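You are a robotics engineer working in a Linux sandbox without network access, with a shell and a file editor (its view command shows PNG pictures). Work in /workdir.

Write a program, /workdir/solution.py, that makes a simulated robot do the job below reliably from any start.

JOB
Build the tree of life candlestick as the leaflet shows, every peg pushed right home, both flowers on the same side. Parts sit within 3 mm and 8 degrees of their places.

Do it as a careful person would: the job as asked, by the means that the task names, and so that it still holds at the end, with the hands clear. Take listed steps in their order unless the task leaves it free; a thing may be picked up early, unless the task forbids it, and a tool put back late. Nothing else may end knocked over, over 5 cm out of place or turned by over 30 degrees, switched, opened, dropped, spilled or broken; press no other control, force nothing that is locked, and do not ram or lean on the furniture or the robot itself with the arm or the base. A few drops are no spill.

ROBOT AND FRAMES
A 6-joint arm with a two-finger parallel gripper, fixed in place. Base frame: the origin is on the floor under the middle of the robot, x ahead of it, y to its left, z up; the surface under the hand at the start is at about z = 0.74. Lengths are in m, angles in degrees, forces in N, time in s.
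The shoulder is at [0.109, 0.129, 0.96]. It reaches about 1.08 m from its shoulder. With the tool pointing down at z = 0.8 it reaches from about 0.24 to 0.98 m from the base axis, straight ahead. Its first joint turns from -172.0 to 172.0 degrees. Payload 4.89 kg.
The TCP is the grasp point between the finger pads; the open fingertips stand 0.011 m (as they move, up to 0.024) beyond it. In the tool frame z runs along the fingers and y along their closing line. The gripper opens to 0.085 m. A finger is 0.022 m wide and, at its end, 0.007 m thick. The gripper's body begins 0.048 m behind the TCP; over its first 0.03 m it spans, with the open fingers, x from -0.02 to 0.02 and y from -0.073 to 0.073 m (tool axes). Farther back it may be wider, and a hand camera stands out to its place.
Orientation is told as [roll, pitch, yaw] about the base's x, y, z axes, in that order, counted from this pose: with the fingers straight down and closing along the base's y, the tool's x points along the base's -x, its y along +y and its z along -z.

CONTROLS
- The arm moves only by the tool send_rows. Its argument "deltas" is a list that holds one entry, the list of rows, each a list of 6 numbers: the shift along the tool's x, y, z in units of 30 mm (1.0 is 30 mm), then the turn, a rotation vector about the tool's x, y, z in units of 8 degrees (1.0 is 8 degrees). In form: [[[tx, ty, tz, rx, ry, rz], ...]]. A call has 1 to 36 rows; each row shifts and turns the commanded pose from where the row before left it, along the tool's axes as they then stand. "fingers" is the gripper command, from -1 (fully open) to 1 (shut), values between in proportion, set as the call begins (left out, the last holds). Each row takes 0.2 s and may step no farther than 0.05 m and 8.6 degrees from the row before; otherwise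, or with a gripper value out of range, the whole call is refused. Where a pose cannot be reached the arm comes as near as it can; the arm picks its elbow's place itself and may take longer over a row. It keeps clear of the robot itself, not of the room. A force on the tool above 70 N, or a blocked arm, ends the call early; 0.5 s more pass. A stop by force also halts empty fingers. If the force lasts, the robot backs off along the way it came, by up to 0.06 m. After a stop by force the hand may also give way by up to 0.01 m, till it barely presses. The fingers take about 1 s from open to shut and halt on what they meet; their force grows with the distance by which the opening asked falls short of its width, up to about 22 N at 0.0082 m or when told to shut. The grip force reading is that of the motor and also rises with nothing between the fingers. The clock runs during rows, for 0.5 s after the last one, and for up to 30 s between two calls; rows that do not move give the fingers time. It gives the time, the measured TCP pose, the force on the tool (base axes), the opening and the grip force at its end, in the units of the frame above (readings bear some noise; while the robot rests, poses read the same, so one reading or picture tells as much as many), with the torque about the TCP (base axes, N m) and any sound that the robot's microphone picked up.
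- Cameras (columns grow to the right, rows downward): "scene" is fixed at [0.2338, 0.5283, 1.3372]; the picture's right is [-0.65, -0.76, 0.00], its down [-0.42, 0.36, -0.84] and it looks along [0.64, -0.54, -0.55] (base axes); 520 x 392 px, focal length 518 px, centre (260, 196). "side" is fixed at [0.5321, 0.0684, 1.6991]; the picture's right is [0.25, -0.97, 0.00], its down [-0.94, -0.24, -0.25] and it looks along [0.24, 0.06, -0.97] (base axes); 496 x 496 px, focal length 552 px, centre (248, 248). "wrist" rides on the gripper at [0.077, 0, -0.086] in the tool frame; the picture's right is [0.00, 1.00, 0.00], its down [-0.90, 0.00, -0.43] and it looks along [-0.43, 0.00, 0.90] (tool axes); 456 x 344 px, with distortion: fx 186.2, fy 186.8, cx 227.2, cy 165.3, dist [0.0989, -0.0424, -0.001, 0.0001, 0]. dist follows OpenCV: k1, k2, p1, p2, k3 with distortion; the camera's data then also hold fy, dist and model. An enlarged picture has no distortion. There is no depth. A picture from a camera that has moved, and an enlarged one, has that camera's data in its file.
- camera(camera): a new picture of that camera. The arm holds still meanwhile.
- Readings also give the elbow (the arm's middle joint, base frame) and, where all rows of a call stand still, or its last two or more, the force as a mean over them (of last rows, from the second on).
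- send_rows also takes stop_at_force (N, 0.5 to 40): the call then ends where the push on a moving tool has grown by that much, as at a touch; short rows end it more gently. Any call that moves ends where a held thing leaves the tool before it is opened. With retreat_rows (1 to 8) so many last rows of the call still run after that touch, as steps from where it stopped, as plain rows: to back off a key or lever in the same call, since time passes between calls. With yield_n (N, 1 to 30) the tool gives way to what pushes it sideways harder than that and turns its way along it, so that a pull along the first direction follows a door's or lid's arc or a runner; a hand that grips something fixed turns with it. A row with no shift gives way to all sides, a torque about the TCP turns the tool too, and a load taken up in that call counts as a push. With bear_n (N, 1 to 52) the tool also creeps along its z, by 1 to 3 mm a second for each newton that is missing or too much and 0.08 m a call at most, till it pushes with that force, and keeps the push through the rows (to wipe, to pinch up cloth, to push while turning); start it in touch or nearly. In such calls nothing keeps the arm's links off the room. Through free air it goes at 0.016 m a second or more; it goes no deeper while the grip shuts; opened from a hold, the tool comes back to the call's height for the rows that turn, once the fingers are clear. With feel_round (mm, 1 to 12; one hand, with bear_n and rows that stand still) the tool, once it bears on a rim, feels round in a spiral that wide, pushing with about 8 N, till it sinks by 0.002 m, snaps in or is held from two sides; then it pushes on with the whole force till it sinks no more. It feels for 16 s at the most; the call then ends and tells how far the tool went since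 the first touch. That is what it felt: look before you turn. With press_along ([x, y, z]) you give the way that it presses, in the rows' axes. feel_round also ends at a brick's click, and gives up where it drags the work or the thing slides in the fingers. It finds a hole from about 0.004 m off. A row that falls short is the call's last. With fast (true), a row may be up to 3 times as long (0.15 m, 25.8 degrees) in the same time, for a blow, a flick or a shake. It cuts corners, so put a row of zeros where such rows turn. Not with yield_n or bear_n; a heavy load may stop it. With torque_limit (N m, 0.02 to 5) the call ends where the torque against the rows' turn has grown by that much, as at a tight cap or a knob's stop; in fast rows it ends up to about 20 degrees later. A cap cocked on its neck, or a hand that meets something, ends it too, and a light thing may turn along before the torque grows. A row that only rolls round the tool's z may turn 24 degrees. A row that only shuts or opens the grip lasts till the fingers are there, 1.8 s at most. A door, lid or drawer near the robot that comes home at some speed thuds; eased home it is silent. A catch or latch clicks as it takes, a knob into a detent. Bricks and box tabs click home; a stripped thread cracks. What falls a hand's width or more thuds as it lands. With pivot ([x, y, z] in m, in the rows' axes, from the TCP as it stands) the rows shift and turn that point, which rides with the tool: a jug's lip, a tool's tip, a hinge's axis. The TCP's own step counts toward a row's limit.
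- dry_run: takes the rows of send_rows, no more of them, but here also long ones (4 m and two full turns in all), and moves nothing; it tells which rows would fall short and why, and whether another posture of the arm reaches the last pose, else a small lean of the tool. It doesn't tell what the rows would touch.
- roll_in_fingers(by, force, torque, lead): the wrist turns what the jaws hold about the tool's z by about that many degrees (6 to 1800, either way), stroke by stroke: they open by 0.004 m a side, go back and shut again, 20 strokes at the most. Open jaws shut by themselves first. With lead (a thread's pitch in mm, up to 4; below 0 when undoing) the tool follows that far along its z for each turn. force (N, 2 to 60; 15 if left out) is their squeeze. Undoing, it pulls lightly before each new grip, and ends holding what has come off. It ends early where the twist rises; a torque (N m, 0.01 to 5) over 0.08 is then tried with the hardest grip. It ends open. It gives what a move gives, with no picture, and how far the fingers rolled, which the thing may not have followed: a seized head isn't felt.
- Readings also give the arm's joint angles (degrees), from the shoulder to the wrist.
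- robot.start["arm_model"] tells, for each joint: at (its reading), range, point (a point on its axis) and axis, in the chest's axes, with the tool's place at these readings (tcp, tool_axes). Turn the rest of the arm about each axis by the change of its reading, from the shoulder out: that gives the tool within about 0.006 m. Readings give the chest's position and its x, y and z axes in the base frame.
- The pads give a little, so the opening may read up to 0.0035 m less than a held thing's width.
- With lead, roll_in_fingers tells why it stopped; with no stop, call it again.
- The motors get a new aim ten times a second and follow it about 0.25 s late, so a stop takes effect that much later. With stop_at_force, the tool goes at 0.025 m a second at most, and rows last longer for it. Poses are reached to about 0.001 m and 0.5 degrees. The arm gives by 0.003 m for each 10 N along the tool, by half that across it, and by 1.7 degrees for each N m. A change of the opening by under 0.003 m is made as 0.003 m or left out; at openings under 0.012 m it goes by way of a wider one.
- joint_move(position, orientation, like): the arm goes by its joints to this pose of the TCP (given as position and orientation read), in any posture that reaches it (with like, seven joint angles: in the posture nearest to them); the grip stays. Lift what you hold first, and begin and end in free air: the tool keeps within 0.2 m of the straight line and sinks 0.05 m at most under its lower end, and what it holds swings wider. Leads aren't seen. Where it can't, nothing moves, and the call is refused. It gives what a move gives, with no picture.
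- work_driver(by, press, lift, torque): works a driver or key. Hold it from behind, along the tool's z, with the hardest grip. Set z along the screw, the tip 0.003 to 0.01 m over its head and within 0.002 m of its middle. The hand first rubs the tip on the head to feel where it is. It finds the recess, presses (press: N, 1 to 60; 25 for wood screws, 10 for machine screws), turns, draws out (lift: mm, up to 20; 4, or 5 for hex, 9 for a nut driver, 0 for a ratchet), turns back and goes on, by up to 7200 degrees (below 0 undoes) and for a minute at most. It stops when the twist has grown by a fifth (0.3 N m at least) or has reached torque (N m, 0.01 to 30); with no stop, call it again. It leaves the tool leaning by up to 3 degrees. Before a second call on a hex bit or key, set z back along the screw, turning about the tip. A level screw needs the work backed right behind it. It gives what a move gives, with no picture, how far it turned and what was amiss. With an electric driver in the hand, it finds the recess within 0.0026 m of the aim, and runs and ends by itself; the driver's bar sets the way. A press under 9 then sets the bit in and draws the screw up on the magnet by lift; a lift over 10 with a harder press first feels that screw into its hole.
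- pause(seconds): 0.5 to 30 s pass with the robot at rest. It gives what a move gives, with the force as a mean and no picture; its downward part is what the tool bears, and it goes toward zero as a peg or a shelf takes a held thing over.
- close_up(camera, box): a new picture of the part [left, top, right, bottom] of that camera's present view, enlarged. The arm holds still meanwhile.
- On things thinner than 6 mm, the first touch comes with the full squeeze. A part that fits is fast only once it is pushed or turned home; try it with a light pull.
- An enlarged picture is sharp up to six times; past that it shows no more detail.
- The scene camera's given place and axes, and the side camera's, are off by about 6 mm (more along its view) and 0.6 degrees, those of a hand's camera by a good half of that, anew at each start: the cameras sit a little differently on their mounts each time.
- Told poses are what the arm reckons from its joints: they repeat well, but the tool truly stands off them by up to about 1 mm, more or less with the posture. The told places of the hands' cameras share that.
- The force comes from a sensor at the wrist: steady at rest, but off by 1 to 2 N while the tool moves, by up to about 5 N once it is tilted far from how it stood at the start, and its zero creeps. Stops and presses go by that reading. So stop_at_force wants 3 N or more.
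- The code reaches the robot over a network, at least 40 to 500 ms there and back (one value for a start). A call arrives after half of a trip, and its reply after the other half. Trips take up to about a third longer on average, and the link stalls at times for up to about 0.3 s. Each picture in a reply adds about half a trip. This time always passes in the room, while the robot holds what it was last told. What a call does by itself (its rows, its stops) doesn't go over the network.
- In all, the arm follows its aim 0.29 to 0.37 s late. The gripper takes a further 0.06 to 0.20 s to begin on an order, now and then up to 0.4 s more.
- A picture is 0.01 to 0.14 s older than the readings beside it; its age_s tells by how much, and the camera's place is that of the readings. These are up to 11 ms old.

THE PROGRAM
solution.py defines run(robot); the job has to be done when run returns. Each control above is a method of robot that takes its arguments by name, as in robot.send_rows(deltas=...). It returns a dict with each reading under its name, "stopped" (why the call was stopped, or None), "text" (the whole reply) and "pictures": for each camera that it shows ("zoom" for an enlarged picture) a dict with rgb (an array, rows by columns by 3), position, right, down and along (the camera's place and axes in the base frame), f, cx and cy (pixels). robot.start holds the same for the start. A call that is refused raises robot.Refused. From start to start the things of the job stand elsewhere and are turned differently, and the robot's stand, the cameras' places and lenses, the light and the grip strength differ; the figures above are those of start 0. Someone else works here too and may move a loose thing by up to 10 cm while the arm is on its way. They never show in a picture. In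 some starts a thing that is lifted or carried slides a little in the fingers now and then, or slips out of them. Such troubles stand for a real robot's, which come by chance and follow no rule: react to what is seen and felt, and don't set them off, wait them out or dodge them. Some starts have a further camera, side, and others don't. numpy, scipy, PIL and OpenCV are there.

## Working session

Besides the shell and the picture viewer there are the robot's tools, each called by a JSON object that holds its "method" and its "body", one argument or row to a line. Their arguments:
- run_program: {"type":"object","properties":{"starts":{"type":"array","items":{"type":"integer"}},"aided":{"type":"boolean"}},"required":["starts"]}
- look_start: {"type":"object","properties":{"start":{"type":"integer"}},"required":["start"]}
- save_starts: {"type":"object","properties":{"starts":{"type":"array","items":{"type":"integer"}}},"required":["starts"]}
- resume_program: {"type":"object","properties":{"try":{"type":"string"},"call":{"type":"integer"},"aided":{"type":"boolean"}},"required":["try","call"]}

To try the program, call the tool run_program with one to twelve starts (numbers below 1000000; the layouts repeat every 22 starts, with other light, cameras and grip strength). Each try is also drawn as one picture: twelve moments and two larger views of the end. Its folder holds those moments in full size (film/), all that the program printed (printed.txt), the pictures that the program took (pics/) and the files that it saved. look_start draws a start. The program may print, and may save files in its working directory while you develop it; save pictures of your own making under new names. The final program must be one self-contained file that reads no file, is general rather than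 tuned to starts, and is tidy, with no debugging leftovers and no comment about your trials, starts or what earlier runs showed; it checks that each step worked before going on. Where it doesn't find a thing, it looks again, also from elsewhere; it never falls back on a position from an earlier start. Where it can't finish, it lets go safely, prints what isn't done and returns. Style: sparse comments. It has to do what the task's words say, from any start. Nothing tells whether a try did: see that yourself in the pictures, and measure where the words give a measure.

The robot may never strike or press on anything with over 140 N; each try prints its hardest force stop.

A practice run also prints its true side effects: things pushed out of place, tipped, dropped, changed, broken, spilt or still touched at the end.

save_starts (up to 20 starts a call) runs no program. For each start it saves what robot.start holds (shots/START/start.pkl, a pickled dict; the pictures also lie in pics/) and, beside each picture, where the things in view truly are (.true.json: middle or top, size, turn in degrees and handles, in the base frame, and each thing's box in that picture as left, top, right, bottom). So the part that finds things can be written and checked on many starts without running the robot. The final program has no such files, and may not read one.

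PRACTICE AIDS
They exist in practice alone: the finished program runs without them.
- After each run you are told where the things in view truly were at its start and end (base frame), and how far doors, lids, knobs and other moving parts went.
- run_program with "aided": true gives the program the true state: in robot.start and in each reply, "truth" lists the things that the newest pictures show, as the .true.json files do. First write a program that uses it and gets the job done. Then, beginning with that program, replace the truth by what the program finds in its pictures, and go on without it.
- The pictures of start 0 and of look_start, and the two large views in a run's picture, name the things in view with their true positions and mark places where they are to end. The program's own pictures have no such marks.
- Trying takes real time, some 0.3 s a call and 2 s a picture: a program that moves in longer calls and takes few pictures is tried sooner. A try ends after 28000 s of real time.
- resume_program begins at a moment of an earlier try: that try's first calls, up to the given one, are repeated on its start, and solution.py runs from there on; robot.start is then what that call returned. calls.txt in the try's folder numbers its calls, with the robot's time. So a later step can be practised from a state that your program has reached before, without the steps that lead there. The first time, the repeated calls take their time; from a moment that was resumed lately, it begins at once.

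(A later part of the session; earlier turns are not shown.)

```bash
cd /workdir && cat src/a_kin.py src/b_arm.py
```

```text
"""Builds the tree of life candlestick: foot, trunk, bough, flowers, wreath, sockets, candles, bird."""
import itertools

import cv2
import numpy as np
from scipy.optimize import least_squares
from scipy.spatial.transform import Rotation

TABLE = 0.74
MM = 1e-3
EX, EY, EZ = np.eye(3)
DOWN = np.diag([-1.0, 1.0, -1.0])


class Trouble(Exception):
    """A step did not work out."""


# ---------------------------------------------------------------- poses

def pose(rot=np.eye(3), at=(0, 0, 0)):
    out = np.eye(4)
    out[:3, :3], out[:3, 3] = rot, at
    return out


def inv(T):
    return pose(T[:3, :3].T, -T[:3, :3].T @ T[:3, 3])


def apply(T, points):
    return np.asarray(points) @ T[:3, :3].T + T[:3, 3]


def shifted(T, by):
    return pose(T[:3, :3], T[:3, 3] + by)


def unit(v):
    return v / (np.linalg.norm(v, axis=-1, keepdims=True) + 1e-12)


def turn(axis, degrees=None):
    vector = np.array(axis, float) if degrees is None else np.radians(degrees) * unit(np.array(axis, float))
    return cv2.Rodrigues(vector)[0]


def rotvec(rot):
    return Rotation.from_matrix(rot).as_rotvec()


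def angle(a, b):
    return np.degrees(np.arccos(np.clip(unit(a) @ unit(b), -1, 1)))


def swing(a, b):
    """The shortest rotation that takes direction a to b."""
    axis = np.cross(a, b)
    if np.linalg.norm(axis) < 1e-9:
        axis = np.cross(a, [0.6, 0.8, 0.01])
    return turn(axis, angle(a, b))


def yaw_of(T):
    return np.degrees(np.arctan2(T[1, 0], T[0, 0]))


def upright(x, y, z, yaw=0.0):
    return pose(turn(EZ, yaw), (x, y, z))


def between(A, B, n):
    """n poses on the straight way from A to B, B included."""
    w = rotvec(A[:3, :3].T @ B[:3, :3])
    return np.array([pose(A[:3, :3] @ turn(w * s), A[:3, 3] + s * (B[:3, 3] - A[:3, 3]))
                     for s in np.arange(1, n + 1) / n])


def gap(A, B):
    """Distance (m) and angle (degrees) between two poses."""
    cosine = (np.trace(A[:3, :3].T @ B[:3, :3]) - 1) / 2
    return np.linalg.norm(A[:3, 3] - B[:3, 3]), np.degrees(np.arccos(np.clip(cosine, -1, 1)))


# ---------------------------------------------------------------- the arm's shape

SHOULDER = np.array([0.06, 0.0, 0.96])
UPPER, FORE, SIDE, NECK, HAND = 0.425, 0.392, 0.134, 0.1, 0.242
JOINT_LOW = np.array([-160, -85, 17, -55, 25, -170])
JOINT_HIGH = np.array([160, 105, 150, 255, 155, 170])
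MOUNT = pose(np.c_[EY, [-0.90283, 0, -0.43], [-0.43, 0, 0.90283]], (0.0767, 0, -0.085))


def joints_for(poses):
    """Joint angles for tool poses (n, 4, 4), and how many degrees they keep from their limits."""
    wrist = poses[:, :3, 3] - HAND * poses[:, :3, 2] - SHOULDER
    reach = np.maximum(np.hypot(wrist[:, 0], wrist[:, 1]), SIDE + 0.01)
    pan = np.arctan2(wrist[:, 1], wrist[:, 0]) - np.arcsin(SIDE / reach)
    rest = Rotation.from_euler('z', -pan[:, None]).as_matrix() @ poses[:, :3, :3] @ DOWN
    pitch = np.arctan2(rest[:, 0, 2], rest[:, 2, 2])
    roll = -np.arcsin(np.clip(rest[:, 1, 2], -1, 1))
    spin = np.arctan2(rest[:, 1, 0], rest[:, 1, 1])
    r = np.sqrt(reach ** 2 - SIDE ** 2) - NECK * np.cos(pitch)
    z = wrist[:, 2] + NECK * np.sin(pitch)
    bend = np.arccos(np.clip((r * r + z * z - UPPER ** 2 - FORE ** 2) / (2 * UPPER * FORE), -1, 1))
    lift = np.arctan2(r, z) - np.arctan2(FORE * np.sin(bend), UPPER + FORE * np.cos(bend))
    q = np.degrees(np.c_[pan, lift, bend, lift + bend - pitch, np.pi / 2 - roll, -spin])
    return q, np.minimum(q - JOINT_LOW, JOINT_HIGH - q).min(1)


def links_for(q):
    """Tool poses and the centres of elbow and the three wrist joints for joint angles (n, 6)."""
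    pan, lift, bend, nod, roll, spin = np.radians(q).T
    out, side = np.c_[np.cos(pan), np.sin(pan), 0 * pan], np.c_[-np.sin(pan), np.cos(pan), 0 * pan]

    def ray(a):
        return out * np.sin(a)[:, None] + EZ * np.cos(a)[:, None]

    pitch = lift + bend - nod
    elbow = SHOULDER + UPPER * ray(lift)
    first = elbow + FORE * ray(lift + bend)
    second = first + SIDE * side
    third = second + NECK * ray(pitch + np.pi / 2)
    rot = Rotation.from_euler('ZYX', np.c_[pan, pitch, np.pi / 2 - roll]).as_matrix()
    poses = np.tile(np.eye(4), (len(q), 1, 1))
    poses[:, :3, :3] = rot @ Rotation.from_euler('z', -spin[:, None]).as_matrix() @ DOWN
    poses[:, :3, 3] = third + HAND * poses[:, :3, 2]
    return poses, (elbow, first, second, third)


def fingertip(width):
    """How far the fingertips stand beyond the TCP at an opening."""
    return np.sqrt(0.0575 ** 2 - (width / 2 - 0.0057) ** 2) - 0.033


def hand_balls(width):
    """The hand as balls (x, y, z, radius) in the tool frame."""
    tip, half = fingertip(width), width / 2
    balls = []
    for s in (-1, 1):
        for x, z in itertools.product((-0.009, 0, 0.009), (0.002, 0.009, 0.017, 0.026, 0.035)):
            balls += [(x, s * (half + 0.002), tip - z, 0.002), (x * 0.8, s * (half + 0.008), tip - z - 0.002, 0.003)]
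        knuckle = np.array([half + 0.0255, tip - 0.051])
        chain = [(0.014, -0.0775), (half + 0.0075, tip - 0.0445), knuckle, (0.0555 + 0.08 * width, -0.063 - 0.28 * width)]
        for a, b in zip(chain, chain[1:]):
            for t, x in itertools.product((0.25, 0.5, 0.75, 1), (-0.012, 0, 0.012)):
                y, z = np.add(a, t * np.subtract(b, a))
                balls.append((x, s * y, z, 0.0075))
        balls += [(0, s * 0.02, -0.085, 0.022), (-0.043, s * 0.01, -0.088, 0.017), (-0.043, s * 0.01, -0.115, 0.017)]
    balls += [(0, 0, -0.115, 0.042), (0, 0, -0.15, 0.042), (0, 0, -0.19, 0.044), (0, 0, -0.245, 0.06),
              (0.083, 0, -0.099, 0.023), (0.055, 0, -0.11, 0.013)]
    return np.array(balls)


def arm_balls(q):
    """The arm's forearm and wrist as ball centres (n, k, 3) and radii."""
    _, (elbow, first, second, third) = links_for(q)
    side = unit(second - first)
    centres = [first + t * (elbow - first) for t in (0.15, 0.3, 0.5)]
    centres += [first, first + 0.06 * side, second, second + 0.35 * (second - third), (second + third) / 2]
    return np.stack(centres, 1), np.array([0.045] * 3 + [0.062, 0.05, 0.052, 0.045, 0.045])


class Box:
    """An obstacle: a box whose edges along its z are rounded."""

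    def __init__(self, T, half, rounding=0.0):
        self.T, self.half, self.rounding = T, np.asarray(half, float), rounding

    def distance(self, points):
        d = np.abs((points - self.T[:3, 3]) @ self.T[:3, :3]) - self.half
        x, y = d[..., 0] + self.rounding, d[..., 1] + self.rounding
        flat = np.hypot(np.maximum(x, 0), np.maximum(y, 0)) + np.minimum(np.maximum(x, y), 0) - self.rounding
        return np.hypot(np.maximum(flat, 0), np.maximum(d[..., 2], 0)) + np.minimum(np.maximum(flat, d[..., 2]), 0)

    def hides(self, points, eye):
        """Which points lie in or behind the box for an eye."""
        start = (eye - self.T[:3, 3]) @ self.T[:3, :3]
        way = (points - eye) @ self.T[:3, :3] + 1e-12
        half = self.half - np.array([0.1, 0.1, 0]) * self.rounding
        near, far = (-np.sign(way) * half - start) / way, (np.sign(way) * half - start) / way
        return (near.max(1) < np.minimum(far.min(1), 1)) & (far.min(1) > 0)


def clearance(poses, balls, boxes, enough=0.05):
    """For each tool pose the least distance of hand and arm from the table and the obstacles."""
    poses = np.asarray(poses).reshape(-1, 4, 4)
    arm, radii = arm_balls(joints_for(poses)[0])
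    hand = balls[:, :3] @ poses[:, :3, :3].transpose(0, 2, 1) + poses[:, None, :3, 3]
    least = np.full(len(poses), enough)
    for centres, radii in ((hand, balls[:, 3]), (arm, radii + 0.01)):
        least = np.minimum(least, (centres[..., 2] - radii).min(1) - TABLE)
        middle = centres.mean(1)
        spread = (np.linalg.norm(centres - middle[:, None], axis=2) + radii).max(1)
        for box in boxes:
            near = (box.distance(middle) - spread < least) & (least > -0.004)
            if near.any():
                least[near] = np.minimum(least[near], (box.distance(centres[near]) - radii).min(1))
    return least


def joint_path(stops):
    """Closely spaced tool poses through the given ones, even in the joints."""
    q = joints_for(np.array(stops))[0]
    parts = []
    for a, b, A, B in zip(q, q[1:], stops, stops[1:]):
        n = int(max(np.abs(b - a).max() / 3, gap(A, B)[0] / 0.012)) + 1
        parts.append(links_for(a + (b - a) * np.arange(1, n + 1)[:, None] / n)[0])
    return np.concatenate(parts)


def find_path(A, B, balls, boxes, margin=0.02):
    """Tool poses of a free way from A to B; only near its ends may it pass closer than the margin."""
    ends, slack = clearance([A, B], balls, boxes), joints_for(np.array([A, B]))[1]
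    if ends[1] < -0.001 or slack[1] < -4:
        return None

    def asides(T):
        inward = -unit((T[:3, 3] - SHOULDER) * [1, 1, 0])
        ways = [h * EZ + r * inward - b * T[:3, 2] for h in (0, 0.04, 0.09, 0.15, 0.22)
                for r in (0, 0.05, 0.12) for b in (0, 0.06)]
        found = np.array([shifted(T, w) for w in ways])
        return found[(joints_for(found)[1] > 0) | (np.arange(len(found)) == 0)]

    def free(path):
        if joints_for(path)[1].min() < min(0, *slack) - 1:
            return False
        need = np.full(len(path), margin)
        for T, room in zip((A, B), ends):
            away = np.linalg.norm(path[:, :3, 3] - T[:3, 3], axis=1)
            away += 0.05 * np.linalg.norm(path[:, :3, :3] - T[:3, :3], axis=(1, 2))
            need = np.minimum(need, min(room, margin) - 0.002 + 0.12 * away)
        return all(np.all(clearance(path[k::3], balls, boxes) >= need[k::3]) for k in range(min(3, len(path))))

    def straight(P, Q):
        return between(P, Q, int(gap(P, Q)[0] / 0.008) + 1)

    outs = [(gap(A, P)[0], P) for P in asides(A) if free(straight(A, P))]
    ins = [(gap(B, Q)[0], Q) for Q in asides(B) if free(straight(Q, B))]
    pairs = sorted(itertools.product(outs, ins),
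                   key=lambda p: p[0][0] + p[1][0] + gap(p[0][1], p[1][1])[0] - 0.6 * min(p[0][1][2, 3], p[1][1][2, 3]))
    hub = pose(DOWN, (0.6, 0.05, 1.12))
    for via in ([], [hub]):
        for (_, P), (_, Q) in pairs[:12] + pairs[12::5]:
            middle = joint_path([P] + via + [Q])
            if free(middle):
                return [straight(A, P), middle, straight(Q, B)]
    return None


# ---------------------------------------------------------------- pictures

class View:
    """A wrist picture with the camera's and the tool's pose, the opening and what was held."""

    def __init__(self, data, mount_error=np.eye(4), width=0.085, load=None):
        self.rgb = np.ascontiguousarray(data['rgb'][..., :3])
        u, _, v = np.linalg.svd(np.c_[data['right'], data['down'], data['along']])
        self.told = pose(u @ v, data['position'])
        self.tool, self.camera = self.told @ inv(MOUNT), self.told @ mount_error
        self.width, self.load = width, load
        self.colours = self.clear = None
        self.f = np.array([data['f'], data.get('fy', data['f'])])
        self.centre = np.array([data['cx'], data['cy']]) - 0.5
        self.dist = np.array(data.get('dist', np.zeros(5)), float)
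        self.size = np.array(self.rgb.shape[1::-1])

    @property
    def eye(self):
        return self.camera[:3, 3]

    def holds(self, T):
        return self.load is not None and gap(self.tool @ self.load[1], T)[0] < 0.02

    def project(self, points):
        local = (np.asarray(points) - self.eye) @ self.camera[:3, :3]
        xy = local[..., :2] / np.maximum(local[..., 2:], 1e-3)
        if self.dist.any():
            k1, k2, p1, p2 = self.dist[:4]
            x, y = xy[..., :1], xy[..., 1:]
            r2 = np.minimum(x * x + y * y, 2.6)
            xy = xy * (1 + k1 * r2 + k2 * r2 * r2) + 2 * xy * (p1 * y + p2 * x) + r2 * [p2, p1]
        return xy * self.f + self.centre

    def rays(self, pixels):
        pixels = np.asarray(pixels, float).reshape(-1, 2)
        xy = (pixels - self.centre) / self.f
        if self.dist.any():
            xy = cv2.undistortPoints(xy[:, None], np.eye(3), self.dist)[:, 0]
        return unit(np.c_[xy, np.ones(len(xy))] @ self.camera[:3, :3].T)

    def on_level(self, pixels, z):
        rays = self.rays(pixels)
        return self.eye + rays * ((z - self.eye[2]) / np.minimum(rays[:, 2], -1e-3))[:, None]

    def inside(self, pixels, border=0):
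        return np.all((pixels >= border) & (pixels <= self.size - 1 - border), axis=-1)


# ---------------------------------------------------------------- the robot

class Arm:
    """Moves the tool, keeps track of its commanded pose, and takes pictures."""

    def __init__(self, robot):
        self.robot, self.last = robot, robot.start
        self.mount_error = np.eye(4)
        self.lens = robot.start['pictures']['wrist']
        self.aim = View(self.lens, self.mount_error).tool
        self.bias = self.aim[:3, 3] - self.last['position']
        self.opening, self.load = 0.085, None

    @property
    def at(self):
        rot = Rotation.from_euler('xyz', self.last['orientation'], degrees=True).as_matrix()
        return pose(rot @ DOWN, self.last['position'] + self.bias)

    @property
    def width(self):
        return self.last['grip_width']

    @property
    def force(self):
        return np.array(self.last.get('mean force', self.last['wrist_force']), float)

    def follow(self, poses, rest=0, **options):
        """Sends one row for each pose; tells whether all of them ran."""
        poses = list(poses) + [poses[-1] if len(poses) else self.aim] * rest
        for first in range(0, len(poses), 36):
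            rows = []
            for T in poses[first:first + 36]:
                step = inv(self.aim) @ T
                rows.append(np.r_[step[:3, 3] / 0.03, np.degrees(rotvec(step[:3, :3])) / 8].round(5).tolist())
                self.aim = T
            self.last = self.robot.send_rows(deltas=[rows], **options)
            stopped = self.last['stopped'] or 'out of reach' in self.last['text']
            if stopped:
                self.aim = self.at
                say(self, 'STOP')  #DEV
            self.check_hold()
            if stopped:
                return False
        return True

    def check_hold(self):
        if self.load is not None and (self.width < self.opening - 0.006 or 'left the tool' in self.last['text']):
            name, self.load = self.load[0].name, None
            self.fingers(self.opening + 0.012)
            raise Trouble(f'the {name} has slipped out')

    def line(self, T, step=0.02, rest=0, **options):
        length, degrees = gap(self.aim, T)
        return self.follow(between(self.aim, T, int(max(length / step, degrees / 6)) + 1), rest, **options)

    def travel(self, legs, step=0.04):
        """Runs along a planned way, thinned out to rows and slower at its ends."""
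        rows, last, goal = [], self.aim, legs[-1][-1]
        start = last
        for leg in legs:
            for T, after in zip(leg, list(leg[1:]) + [None]):
                pace = min(step, 0.016 + 0.5 * min(gap(T, start)[0], gap(T, goal)[0]))
                length, degrees = gap(last, T if after is None else after)
                if (after is None and (length > 1e-5 or degrees > 1e-2)) or length > pace or degrees > 8:
                    length, degrees = gap(last, T)
                    rows += list(between(last, T, int(max(length / 0.048, degrees / 8.4)) + 1))
                    last = T
        return self.follow(rows, rest=1)

    def fingers(self, width, rest=1):
        self.opening = min(width, 0.085)
        self.follow([], rest=rest, fingers=float(np.clip(1 - 2 * width / 0.085, -1, 1)))

    def _seen(self, data):
        view = View(data, self.mount_error, self.width, self.load)
        self.bias = view.tool[:3, 3] - self.last['position']
        return view

    def _zoom(self, low, high):
        box = np.r_[low, high].round().astype(int).tolist()
        return self.robot.close_up(camera='wrist', box=box)['pictures']['zoom']

    def picture(self):
        return self._seen(self.robot.camera(camera='wrist')['pictures']['wrist'])

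    def close_up(self, points, border=0.15):
        """An enlarged picture that holds the points."""
        lens = View(self.lens, self.mount_error)
        lens.camera = self.at @ MOUNT @ self.mount_error
        pixels = lens.project(points)
        low, high = pixels.min(0), pixels.max(0)
        half = lens.size / 2 * np.clip(((high - low) * (1 + 2 * border) / lens.size).max(), 1 / 6, 1)
        middle = np.clip((low + high) / 2, half, lens.size - half)
        return self._seen(self._zoom(middle - half, middle + half))

    def panorama(self):
        """One large picture, joined from enlarged ones."""
        size = np.array(self.lens['rgb'].shape[1::-1])
        corners = [size * [x, y] for y in (0, 0.33) for x in (0, 0.32, 0.64)]
        tiles = [self._zoom(corner, corner + 0.36 * size) for corner in corners]
        f = tiles[1]['f']
        lows = np.array([-np.array([t['cx'], t['cy']]) * f / t['f'] for t in tiles])
        highs = lows + [np.array(t['rgb'].shape[1::-1]) * f / t['f'] for t in tiles]
        origin, span = lows.min(0), tuple((highs.max(0) - lows.min(0)).astype(int))
        total = np.zeros((span[1], span[0], 4), np.float32)
        for tile, low in zip(tiles, lows):
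            k = f / tile['f']
            warp = np.c_[k * np.eye(2), low - origin + (k - 1) / 2]
            layers = np.dstack([tile['rgb'][..., :3], np.ones(tile['rgb'].shape[:2])]).astype(np.float32)
            total += cv2.warpAffine(layers, warp, span)
        rgb = (total[..., :3] / np.maximum(total[..., 3:], 1e-3)).round().astype(np.uint8)
        return self._seen(dict(tiles[1], rgb=rgb, cx=-origin[0], cy=-origin[1]))


def looking_at(point, yaw, lean, distance, off_axis=8.0):
    """The tool pose whose camera sees a point just clear of the fingers."""
    rot = turn(EZ, yaw) @ turn(EY, -lean) @ DOWN
    return pose(rot, point - rot @ (MOUNT[:3, 3] + distance * turn(EY, off_axis) @ MOUNT[:3, 2]))
```

```bash
cd /workdir && cat src/c_shape.py src/d_fit.py
```

```text
# ---------------------------------------------------------------- the parts
# A shape is a list of convex pieces, each the hull of balls (x, y, z, radius), written in mm.
# A part's origin is the middle of its underside; z runs up its peg, x along its wide side.

def ring(radius, z, x=0.0, n=32):
    a = np.arange(n) * 2 * np.pi / n
    return np.c_[x + radius * np.cos(a), radius * np.sin(a), z + 0 * a, 0 * a]


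def lathe(profile, x=0.0):
    return np.vstack([ring(r, z, x) for r, z in profile])


def post(radius, low, high, edge):
    return lathe([(radius - edge, low), (radius - 0.3 * edge, low + 0.3 * edge), (radius, low + edge),
                  (radius, high - edge), (radius - 0.3 * edge, high - 0.3 * edge), (radius - edge, high)])


def brick(a, b, low, high, edge=0.0):
    corners = itertools.product((edge - a, a - edge), (edge - b, b - edge), (low + edge, high - edge))
    return np.array([(*c, edge) for c in corners])


def egg(centre, radii):
    rim = np.array([(np.cos(a) * np.cos(b), np.sin(a) * np.cos(b), np.sin(b))
                    for a in np.arange(12) * np.pi / 6 for b in np.arange(-2, 3) * np.pi / 4])
    rim = np.unique((rim * (np.array(radii) - min(radii))).round(3), axis=0)
    return np.c_[rim + centre, np.full(len(rim), min(radii))]


def rod(*balls):
    return np.array(balls, float)


def bough_half(s):
    return [post(11.4, -8.6, 8.6, 4.4)[:, [0, 2, 1, 3]] + [s * 36.1, 0, 12.9, 0],
            rod((s * 12, 0, 11.3, 7), (s * 36, 0, 11.3, 7)), rod((s * 36, 0, 11.3, 7), (s * 55.3, 0, 14.7, 7)),
            rod((s * 55.3, 0, 14.7, 7), (s * 65.8, 0, 22.5, 7)),
            lathe([(5.8, 19.2), (10.8, 23.2), (10.8, 41.7), (9.3, 43.2)], s * 65.9)]


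class Kind:
    """What is known of a sort of part.

    bulk: boxes round it, as (x, half length, half width, low, high, rounding)
    tint: the two ends of its colours and their scatter
    fold: how often it looks the same in a turn about z, 0 if it is round
    rests: how it can lie, as turns about x and y
    grips: (x, z, closing line, width, cost)
    """

    def __init__(self, name, pieces, bulk, tint, fold, rests, grips=()):
        self.name, self.tint, self.fold, self.grips = name, tint, fold, grips
        self.pieces = [p * MM for p in pieces]
        self.bulk = np.array(bulk, float) * MM
        self.rests = [turn(EX, a) @ turn(EY, b) for a, b in rests]
        self.middle = EZ * self.bulk[:, 4].max() / 2
        self.corners = np.vstack([brick(a, b, low, high)[:, :3] + x * EX for x, a, b, low, high, _ in self.bulk])
        self.radius = np.linalg.norm(self.corners - self.middle, axis=1).max()
        self.pale = tint[2] < 0.05
        self.turns = np.array([upright(0, 0, 0, yaw) for yaw in np.arange(0, 360, 360 / (fold or 24))])
        dice, inner = np.random.default_rng(0), []
        for piece in self.pieces:
            centre = piece[:, :3].mean(0)
            size = (np.ptp(piece[:, :3], axis=0) + 2 * piece[0, 3]).prod() ** 0.5
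            a, b = piece[dice.integers(len(piece), size=(2, int(size * 3e4) + 1))]
            points = a[:, :3] + dice.beta(0.4, 0.4, (len(a), 1)) * (b - a)[:, :3]
            points += a[:, 3:] * unit(dice.normal(size=points.shape))
            inner.append(points + 1.2 * MM * unit(centre - points))
        self.inner = dice.permutation(np.vstack(inner))[:120]

    def boxes(self, T):
        return [Box(T @ pose(at=(x, 0, (low + high) / 2)), (a, b, (high - low) / 2), rounding)
                for x, a, b, low, high, rounding in self.bulk]

    def balls(self, T):
        out = []
        for x, a, b, low, high, _ in self.bulk:
            r = min(a, b, (high - low) / 2)
            spans = [np.linspace(u + r, v - r, int((v - u - 2 * r) / r + 1.9))
                     for u, v in ((x - a, x + a), (-b, b), (low, high))]
            out += [(*apply(T, c), r) for c in itertools.product(*spans)]
        return np.array(out)

    def lowest(self, T):
        points = np.vstack(self.pieces)
        return (apply(T, points[:, :3])[:, 2] - points[:, 3]).min()

    def lying(self, rot, x, y, level):
        """The pose in which it rests on a level with its middle over x, y."""
        at = [x, y, 0] - rot @ self.middle
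        return pose(rot, (at[0], at[1], level - self.lowest(pose(rot))))


HOOP = ring(32.1, 0, n=24)[:, [0, 2, 1, 3]] + [0, 0, 51.4, 6]
FOOT = Kind('foot', [lathe([(53, 0), (54, 1), (54, 6.8), (52.5, 8.3), (29, 21)]), lathe([(29, 21), (20.6, 30)])],
            [(0, 54, 54, 0, 14, 54), (0, 42, 42, 0, 21, 42), (0, 29, 29, 0, 30, 29)],
            ((-0.4, 0.48), (-1.0, 1.0), 0.19), 0, [(0, 0)])
TRUNK = Kind('trunk', [brick(9.9, 7, 0, 20, 1), brick(15, 9.9, 16.1, 75.9, 3.8), brick(5.85, 5.85, 70, 122.2, 1.2)],
             [(0, 10, 7, 0, 16, 0), (0, 15, 10, 16, 76, 0), (0, 6, 6, 76, 123, 0)],
             ((0.47, -0.28), (0.7, -0.65), 0.1), 2, [(0, 0), (90, 0), (0, 90)],
             [(0, 67, EY, 20, 0), (0, 67, EX, 30, 0.5), (0, 100, EY, 12, 4), (0, 100, EX, 12, 4)])
BOUGH = Kind('bough', [brick(15.9, 11.1, 0, 24.1, 2.5)] + bough_half(1) + bough_half(-1),
             [(0, 16, 11, 0, 24, 0), (0, 62, 8.5, 1, 24, 0), (66, 11, 11, 14, 44, 11), (-66, 11, 11, 14, 44, 11)],
             ((-0.42, -0.42), (-0.9, -1.0), 0.2), 2, [(0, 0), (90, 0), (180, 0)],
             [(0, 13, EY, 22, 0), (36, 13, EY, 16, 6), (66, 36, EY, 22, 12), (66, 36, EX, 22, 12)])
WREATH = Kind('wreath', [brick(11.9, 11, 0, 23.9, 2.5), post(8.6, 77.9, 94, 1.5)]
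              + [HOOP[[k - 1, k]] for k in range(24)],
              [(0, 12, 11, 0, 24, 0), (0, 38, 6, 34, 69, 0), (0, 30, 6, 19, 84, 0), (0, 8.5, 8.5, 78, 95, 8.5)],
              ((0.24, -0.85), (0.4, -2.4), 0.17), 2, [(0, 0), (90, 0)],
              [(0, 51.4, EX, 76, 0), (0, 86, EX, 17, 5), (0, 12, EY, 22, 6), (0, 10, EX, 24, 6)])
FLOWER = Kind('flower', [post(3.7, 0, 20, 0.8), rod((0, 0, 23, 4.5))]
              + [egg(c[:3], (4.8, 4.8, 5.5)) for c in ring(8.1, 20.6, n=6)],
              [(0, 4, 4, 0, 15, 4), (0, 13, 13, 15, 28, 13)],
              ((0.64, 0.26), (1.2, 0.55), 0.13), 6, [(0, 0), (180, 0), (64, 0), (0, 64), (90, 0), (0, 90)],
              [(0, 21, EY, 24, 0), (0, 21, EX, 26, 0.7)])
SOCKET = Kind('socket', [post(4.9, 0, 12, 0.8), lathe([(7.6, 8.5), (12.9, 14), (12.9, 24.4), (11.7, 25.6)])],
              [(0, 5, 5, 0, 9, 5), (0, 13, 13, 9, 26, 13)],
              ((0.9, -0.1), (2.2, -0.12), 0.17), 0, [(0, 0), (180, 0), (90, 0), (55, 0)],
              [(0, 19, EY, 26, 0)])
CANDLE = Kind('candle', [lathe([(6.5, 0), (6.5, 54.3), (1.6, 60.5)])], [(0, 6.5, 6.5, 0, 62, 6.5)],
              ((0.01, -0.1), (0.11, -0.27), 0.017), 0, [(0, 0), (90, 0)],
              [(0, 36, EY, 13, 0), (0, 47, EY, 13, 1)])
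BIRD = Kind('bird', [post(4, 0, 10, 0.8), post(7, 8.1, 14.1, 1.2), egg((-0.2, 0, 19.1), (13.7, 7.3, 8.8)),
                     rod((-10, 0, 29.8, 5.9)), rod((-8, 0, 21.1, 5.5), (-10, 0, 27.8, 4.5)),
                     rod((9.2, 0, 21.7, 3.8), (18.9, 0, 28.5, 2.5))],
            [(0, 4, 4, 0, 8, 4), (0, 14, 8, 8, 28, 4), (2, 19, 6, 22, 36, 0)],
            ((-0.02, 0.04), (0.03, -0.05), 0.045), 1, [(0, 0), (80, 0), (-80, 0), (105, 0), (-105, 0)],
            [(0, 20, EY, 16, 0), (2.5, 28, EX, 39, 5)])


# ---------------------------------------------------------------- colours

WOOD = np.float32([0.13, -0.23])


class Colours:
    """A picture's tints (log red and log blue over green, counted from white), and its small light patches."""
    white = np.zeros(2, np.float32)

    def __init__(self, rgb, scale):
        self.smooth = cv2.GaussianBlur(rgb.astype(np.float32), (0, 0), 0.8)
        blue = np.log(self.smooth[..., 2] + 6)
        around = cv2.morphologyEx(blue, cv2.MORPH_OPEN, np.ones((int(0.035 * scale) | 1,) * 2))
        self.light = np.clip((blue - around - 0.06) / 0.15, 0, 1)
        self.tint = tints(self.smooth) - self.white
        off = self.tint[::3, ::3].reshape(-1, 2) - WOOD
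        off = off[np.linalg.norm(off, axis=1) < 0.05]
        if len(off) > 500:
            across = unit(WOOD[::-1] * np.float32([1, -1]))
            self.tint -= np.median(off @ across) * across
        self.known = {}

    def like(self, tint):
        """From 0 to 1, how near each pixel is to a range of tints."""
        if tint not in self.known:
            start, way = np.float32(tint[0]), np.float32(tint[1]) - np.float32(tint[0])
            off = self.tint - start
            off -= np.clip(off @ way / (way @ way), 0, 1)[..., None] * way
            self.known[tint] = np.clip(2 - np.hypot(off[..., 0], off[..., 1]) / tint[2], 0, 1)
        return self.known[tint]


def tints(rgb):
    logs = np.log(rgb + 6)
    return logs[..., [0, 2]] - logs[..., 1:2]


def colours(view):
    if view.colours is None:
        view.colours = Colours(view.rgb, view.f[0] / (view.eye[2] - TABLE))
    return view.colours


# ---------------------------------------------------------------- fitting shapes to pictures

CIRCLE = ring(1.004, 0, n=24)[:, :2]


def hulls(pieces, T, view):
    """Each piece's outline in a view, as pixels and as points in the part's frame."""
    eye = apply(inv(T), view.eye)
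    out = []
    for piece in pieces:
        points = piece[:, :3]
        if piece[0, 3] > 0:
            ray = unit(points - eye)
            u = unit(ray @ [[0, -0.8, 0.5], [0.8, 0, -0.33], [-0.5, 0.33, 0]])
            axes = np.stack([u, np.cross(ray, u)], 1) * piece[:, 3, None, None]
            points = (points[:, None] + CIRCLE @ axes).reshape(-1, 3)
        pixels = view.project(apply(T, points))
        corners = cv2.convexHull(pixels.astype(np.float32), returnPoints=False)[:, 0]
        out.append((pixels[corners], points[corners]))
    return out


def paint(outlines, size):
    mask = np.zeros(size[::-1], np.uint8)
    for pixels, _ in outlines:
        cv2.fillConvexPoly(mask, (np.clip(pixels, -4e3, 4e3) * 16).round().astype(np.int32), 1, shift=4)
    return mask


def sample(image, pixels):
    flat = np.asarray(pixels, np.float32).reshape(-1, 2)
    rows = np.vstack([flat, np.zeros((1024 - len(flat) % 1024, 2), np.float32)]).reshape(-1, 1024, 2)
    out = cv2.remap(image, rows, None, cv2.INTER_LINEAR, borderMode=cv2.BORDER_REPLICATE)
    return out.reshape(-1, *image.shape[2:])[:len(flat)].reshape(pixels.shape[:-1] + image.shape[2:])


def hand_boxes(view):
    """The hand as boxes, for what it hides from its camera."""
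    tip, half = fingertip(view.width), view.width / 2
    blocks = np.array([[(-0.012, half - 0.0005, tip - 0.04), (0.012, half + 0.013, tip + 0.001)],
                       [(-0.016, half, tip - 0.06), (0.016, half + 0.034, tip - 0.035)],
                       [(-0.021, half * 0.6, -0.09), (0.021, 0.075, tip - 0.048)],
                       [(-0.02, -0.001, -0.12), (0.022, 0.04, -0.048)]])
    return [Box(view.tool @ pose(at=(low + high) / 2 * [1, s, 1]), (high - low) / 2) for low, high in blocks for s in (1, -1)]


def hidden(points, view, boxes):
    return np.any([box.hides(points, view.eye) for box in hand_boxes(view) + boxes], axis=0)


def silhouette(pieces, T, view, boxes, count=200):
    """Evenly spaced points of a part's visible outer outline, and their outward normals in the picture."""
    outlines = hulls(pieces, T, view)
    mask = paint(outlines, view.size)
    spacing = max(1.5, np.sqrt(cv2.countNonZero(mask)) * 6 / count)
    points, normals = [], []
    for pixels, corners in outlines:
        sides = np.roll(pixels, -1, 0) - pixels
        run = np.r_[0, np.cumsum(np.linalg.norm(sides, axis=1))]
        at = np.arange(spacing / 2, run[-1], max(spacing, run[-1] / 600))
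        k = np.searchsorted(run, at) - 1
        share = ((at - run[k]) / (run[k + 1] - run[k]))[:, None]
        points.append(corners[k] * (1 - share) + np.roll(corners, -1, 0)[k] * share)
        normals.append(unit(sides[k, ::-1] * [1, -1]))
    points, normals = apply(T, np.vstack(points)), np.vstack(normals)
    pixels = view.project(points)
    good = view.inside(pixels, 4)
    good &= (sample(mask, pixels + 1.7 * normals) == 0) & (sample(mask, pixels + 3.5 * normals) == 0)
    points, normals = points[good], normals[good]
    good = ~hidden(points, view, boxes)
    return points[good], normals[good]


def edges(view, kind, pixels, normals, reach):
    """For each outline point, how far along its normal the part's edge lies, and how plain that edge is."""
    step = max(0.7, reach / 12)
    half = int(np.ceil(reach / step)) + 3
    t = np.arange(-half, half + 1) * step
    at = pixels[:, None] + t[:, None] * normals[:, None]
    like, rgb = sample(colours(view).like(kind.tint), at), sample(colours(view).smooth, at)

    def window(values, first):
        return (values[:, first:first + 2 * half - 5] + values[:, first + 1:first + 2 * half - 4]) / 2

    jump = window(np.log(rgb + 6), 1) - window(np.log(rgb + 6), 4)
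    contrast = np.linalg.norm(jump - 0.6 * jump.mean(2, keepdims=True), axis=2)
    if kind.pale:
        plain = (0.4 + 0.6 * window(like, 0)) * (1.3 - 0.5 * window(like, 5)) * np.tanh(contrast / 0.09)
    else:
        plain = window(like, 0) * (1 - window(like, 5) + 0.6 * np.tanh(contrast / 0.25))
    best, rows = np.argmax(plain - 0.2 * (t[3:-3] / reach) ** 2, 1), np.arange(len(pixels))
    across = rgb[rows[:, None], best[:, None] + np.arange(7)]
    span = across[:, 0] - across[:, -1]
    share = np.einsum('nkc,nc->nk', across - across[:, -1:], span) / ((span ** 2).sum(1)[:, None] + 1e-6)
    return t[best + 3] + (np.clip(share, 0, 1).sum(1) - 3.5) * step, plain[rows, best]


def spread(shift, tilt, frame=np.eye(3)):
    """Stiffness of a belief, from its spreads along (mm) and about (degrees) a frame's axes."""
    out = np.zeros((6, 6))
    out[:3, :3] = frame @ np.diag(1 / (np.ones(3) * shift * MM) ** 2) @ frame.T
    out[3:, 3:] = frame @ np.diag(1 / np.radians(np.ones(3) * tilt) ** 2) @ frame.T
    return out


def fit(kind, start, views, stiffness, boxes=(), reaches=(3, 2, 1.3, 1, 0.8), belief=None):
    """Moves a part onto its outlines, past the boxes; gives its pose and the share of outline that is met."""
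    T, belief = start.copy(), start if belief is None else belief
    met, blocking = 0.0, []
    for view in views:
        way = view.eye + np.linspace(0, 1, 30)[:, None] * (apply(T, kind.middle) - view.eye)
        blocking.append([box for box in boxes if box.distance(way).min() < kind.radius + 0.015]
                        + ([] if view.load is None or view.load[0] is kind and view.holds(start)
                           else view.load[0].boxes(view.tool @ view.load[1])))
    for reach in reaches:
        centre = apply(T, kind.middle)
        slopes, misses, weights, hits = [], [], [], []
        for view, near in zip(views, blocking):
            points, normals = silhouette(kind.pieces, T, view, near)
            if len(points) < 8:
                continue
            pixels = view.project(points)
            slope = np.stack([((view.project(points + 1e-4 * e) - pixels) * normals).sum(1) for e in np.eye(3)], 1) / 1e-4
            scale = np.median(np.linalg.norm(slope, axis=1))
            offsets, plain = edges(view, kind, pixels, normals, max(reach * MM * scale, 1.5))
            noise = np.hypot(0.22 * MM, 0.35 / scale)
            slopes.append(np.c_[slope, np.cross(points - centre, slope)] / scale / noise)
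            misses.append(offsets / scale / noise)
            weights.append(np.clip((plain - 0.2) / 0.4, 0, 1) * min(1, 30 / len(points)))
            hits.append((plain > 0.3) & (np.abs(offsets) < 0.6 * MM * scale + 0.5))
        if not slopes:
            return T, 0.0
        slopes, misses, weights = np.vstack(slopes), np.concatenate(misses), np.concatenate(weights)
        met = np.concatenate(hits).mean()
        drift = np.r_[centre - apply(belief, kind.middle), rotvec(T[:3, :3] @ belief[:3, :3].T)]
        move = np.zeros(6)
        for soft in (2.5, 1.5, 1.2):
            w = weights / (1 + ((misses - slopes @ move) / (soft * reach)) ** 2) ** 2
            move = np.linalg.solve(slopes.T @ (slopes * w[:, None]) + stiffness, slopes.T @ (w * misses) - stiffness @ drift)
        T = pose(turn(move[3:]), centre + move[:3]) @ pose(at=-centre) @ T
    return T, met


# ---------------------------------------------------------------- the foot's dots

DOTS = ring(44.4, 12.8, n=12)[:, :3] * MM


def white_dots(view):
    """The pixels of the light dots that lie within blue."""
    shade = colours(view)
    blue = cv2.morphologyEx((shade.like(FOOT.tint) > 0.5).astype(np.uint8), cv2.MORPH_CLOSE, np.ones((3, 3)))
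    count, labels, stats, _ = cv2.connectedComponentsWithStats(1 - blue)
    found = []
    for k in range(1, count):
        if 8 < stats[k, 4] < 1500:
            spot = cv2.dilate((labels == k).astype(np.uint8), np.ones((5, 5))) > 0
            red = shade.smooth[..., 0][spot]
            low, high = np.percentile(red, [10, 80])
            if high > 2 * low + 10:
                weight = np.clip((red - low) / (high - low), 0, 1)
                found.append(np.argwhere(spot)[:, ::-1].T @ weight / weight.sum())
    return np.array(found).reshape(-1, 2)


def match_dots(view, foot, within):
    """Pixels of the dots that are seen near their places, with the numbers of those dots."""
    pixels = white_dots(view)
    if not len(pixels):
        return pixels, np.zeros(0, int)
    places = apply(foot, DOTS)
    apart = np.linalg.norm(view.on_level(pixels, places[0, 2])[:, None] - places, axis=2)
    numbers = apart.argmin(1)
    facing = unit(apply(foot, DOTS * [1, 1, 0])[numbers] - foot[:3, 3]) * 0.48 + 0.88 * EZ
    good = (apart.min(1) < within) & ((unit(view.eye - places[numbers]) * facing).sum(1) > 0.35)
    return pixels[good], numbers[good]


def foot_in(view, near, boxes):
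    """The pose of the bare foot: its outline gives the place, dots and hole the yaw."""
    T, met = fit(FOOT, near, [view], spread((30, 30, 4), 0.02), boxes, (15, 10, 6, 3, 1.5, 1))
    around = view.on_level(white_dots(view), T[2, 3] + DOTS[0, 2]) - T[:3, 3]
    around = around[np.abs(np.hypot(around[:, 0], around[:, 1]) - DOTS[0, 0]) < 2.5 * MM]
    if met < 0.6 or len(around) < 6:
        return None
    phase = np.degrees(np.angle(np.exp(12j * np.arctan2(around[:, 1], around[:, 0])).sum())) / 12
    grid = np.array(list(itertools.product(np.linspace(-12, 12, 25), np.linspace(-12, 12, 25), [30]))) * MM
    hole = (np.abs(grid[:, 0]) < 0.0104) & (np.abs(grid[:, 1]) < 0.0074)
    options = [upright(*T[:3, 3], phase + 30 * k) for k in range(6)]
    blue = colours(view).smooth[..., 2]
    return min(options, key=lambda F: np.corrcoef(sample(blue, view.project(apply(F, grid))), hole)[0, 1])


def mount_from_dots(sights, foot):
    """The camera's true seat on the hand and the foot's pose, from (view, pixels, numbers)."""
    def unpack(x):
        return pose(turn(x[3:6] * 0.01), x[:3] * MM), upright(*(foot[:3, 3] + x[6:9] * MM), yaw_of(foot) + x[9])

    def misses(x):
        error, F = unpack(x)
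        out = []
        for view, pixels, numbers in sights:
            view.camera = view.told @ error
            out.append((view.project(apply(F, DOTS[numbers])) - pixels).ravel() / view.f[0] * 0.25 / MM)
        return np.r_[np.concatenate(out) / 0.4, x[:3] / 5, x[3:6], x[8] / 0.4]

    result = least_squares(misses, np.zeros(10), loss='soft_l1')
    return (*unpack(result.x), np.sqrt(np.mean(misses(result.x)[:-7] ** 2)) * 0.4)
```

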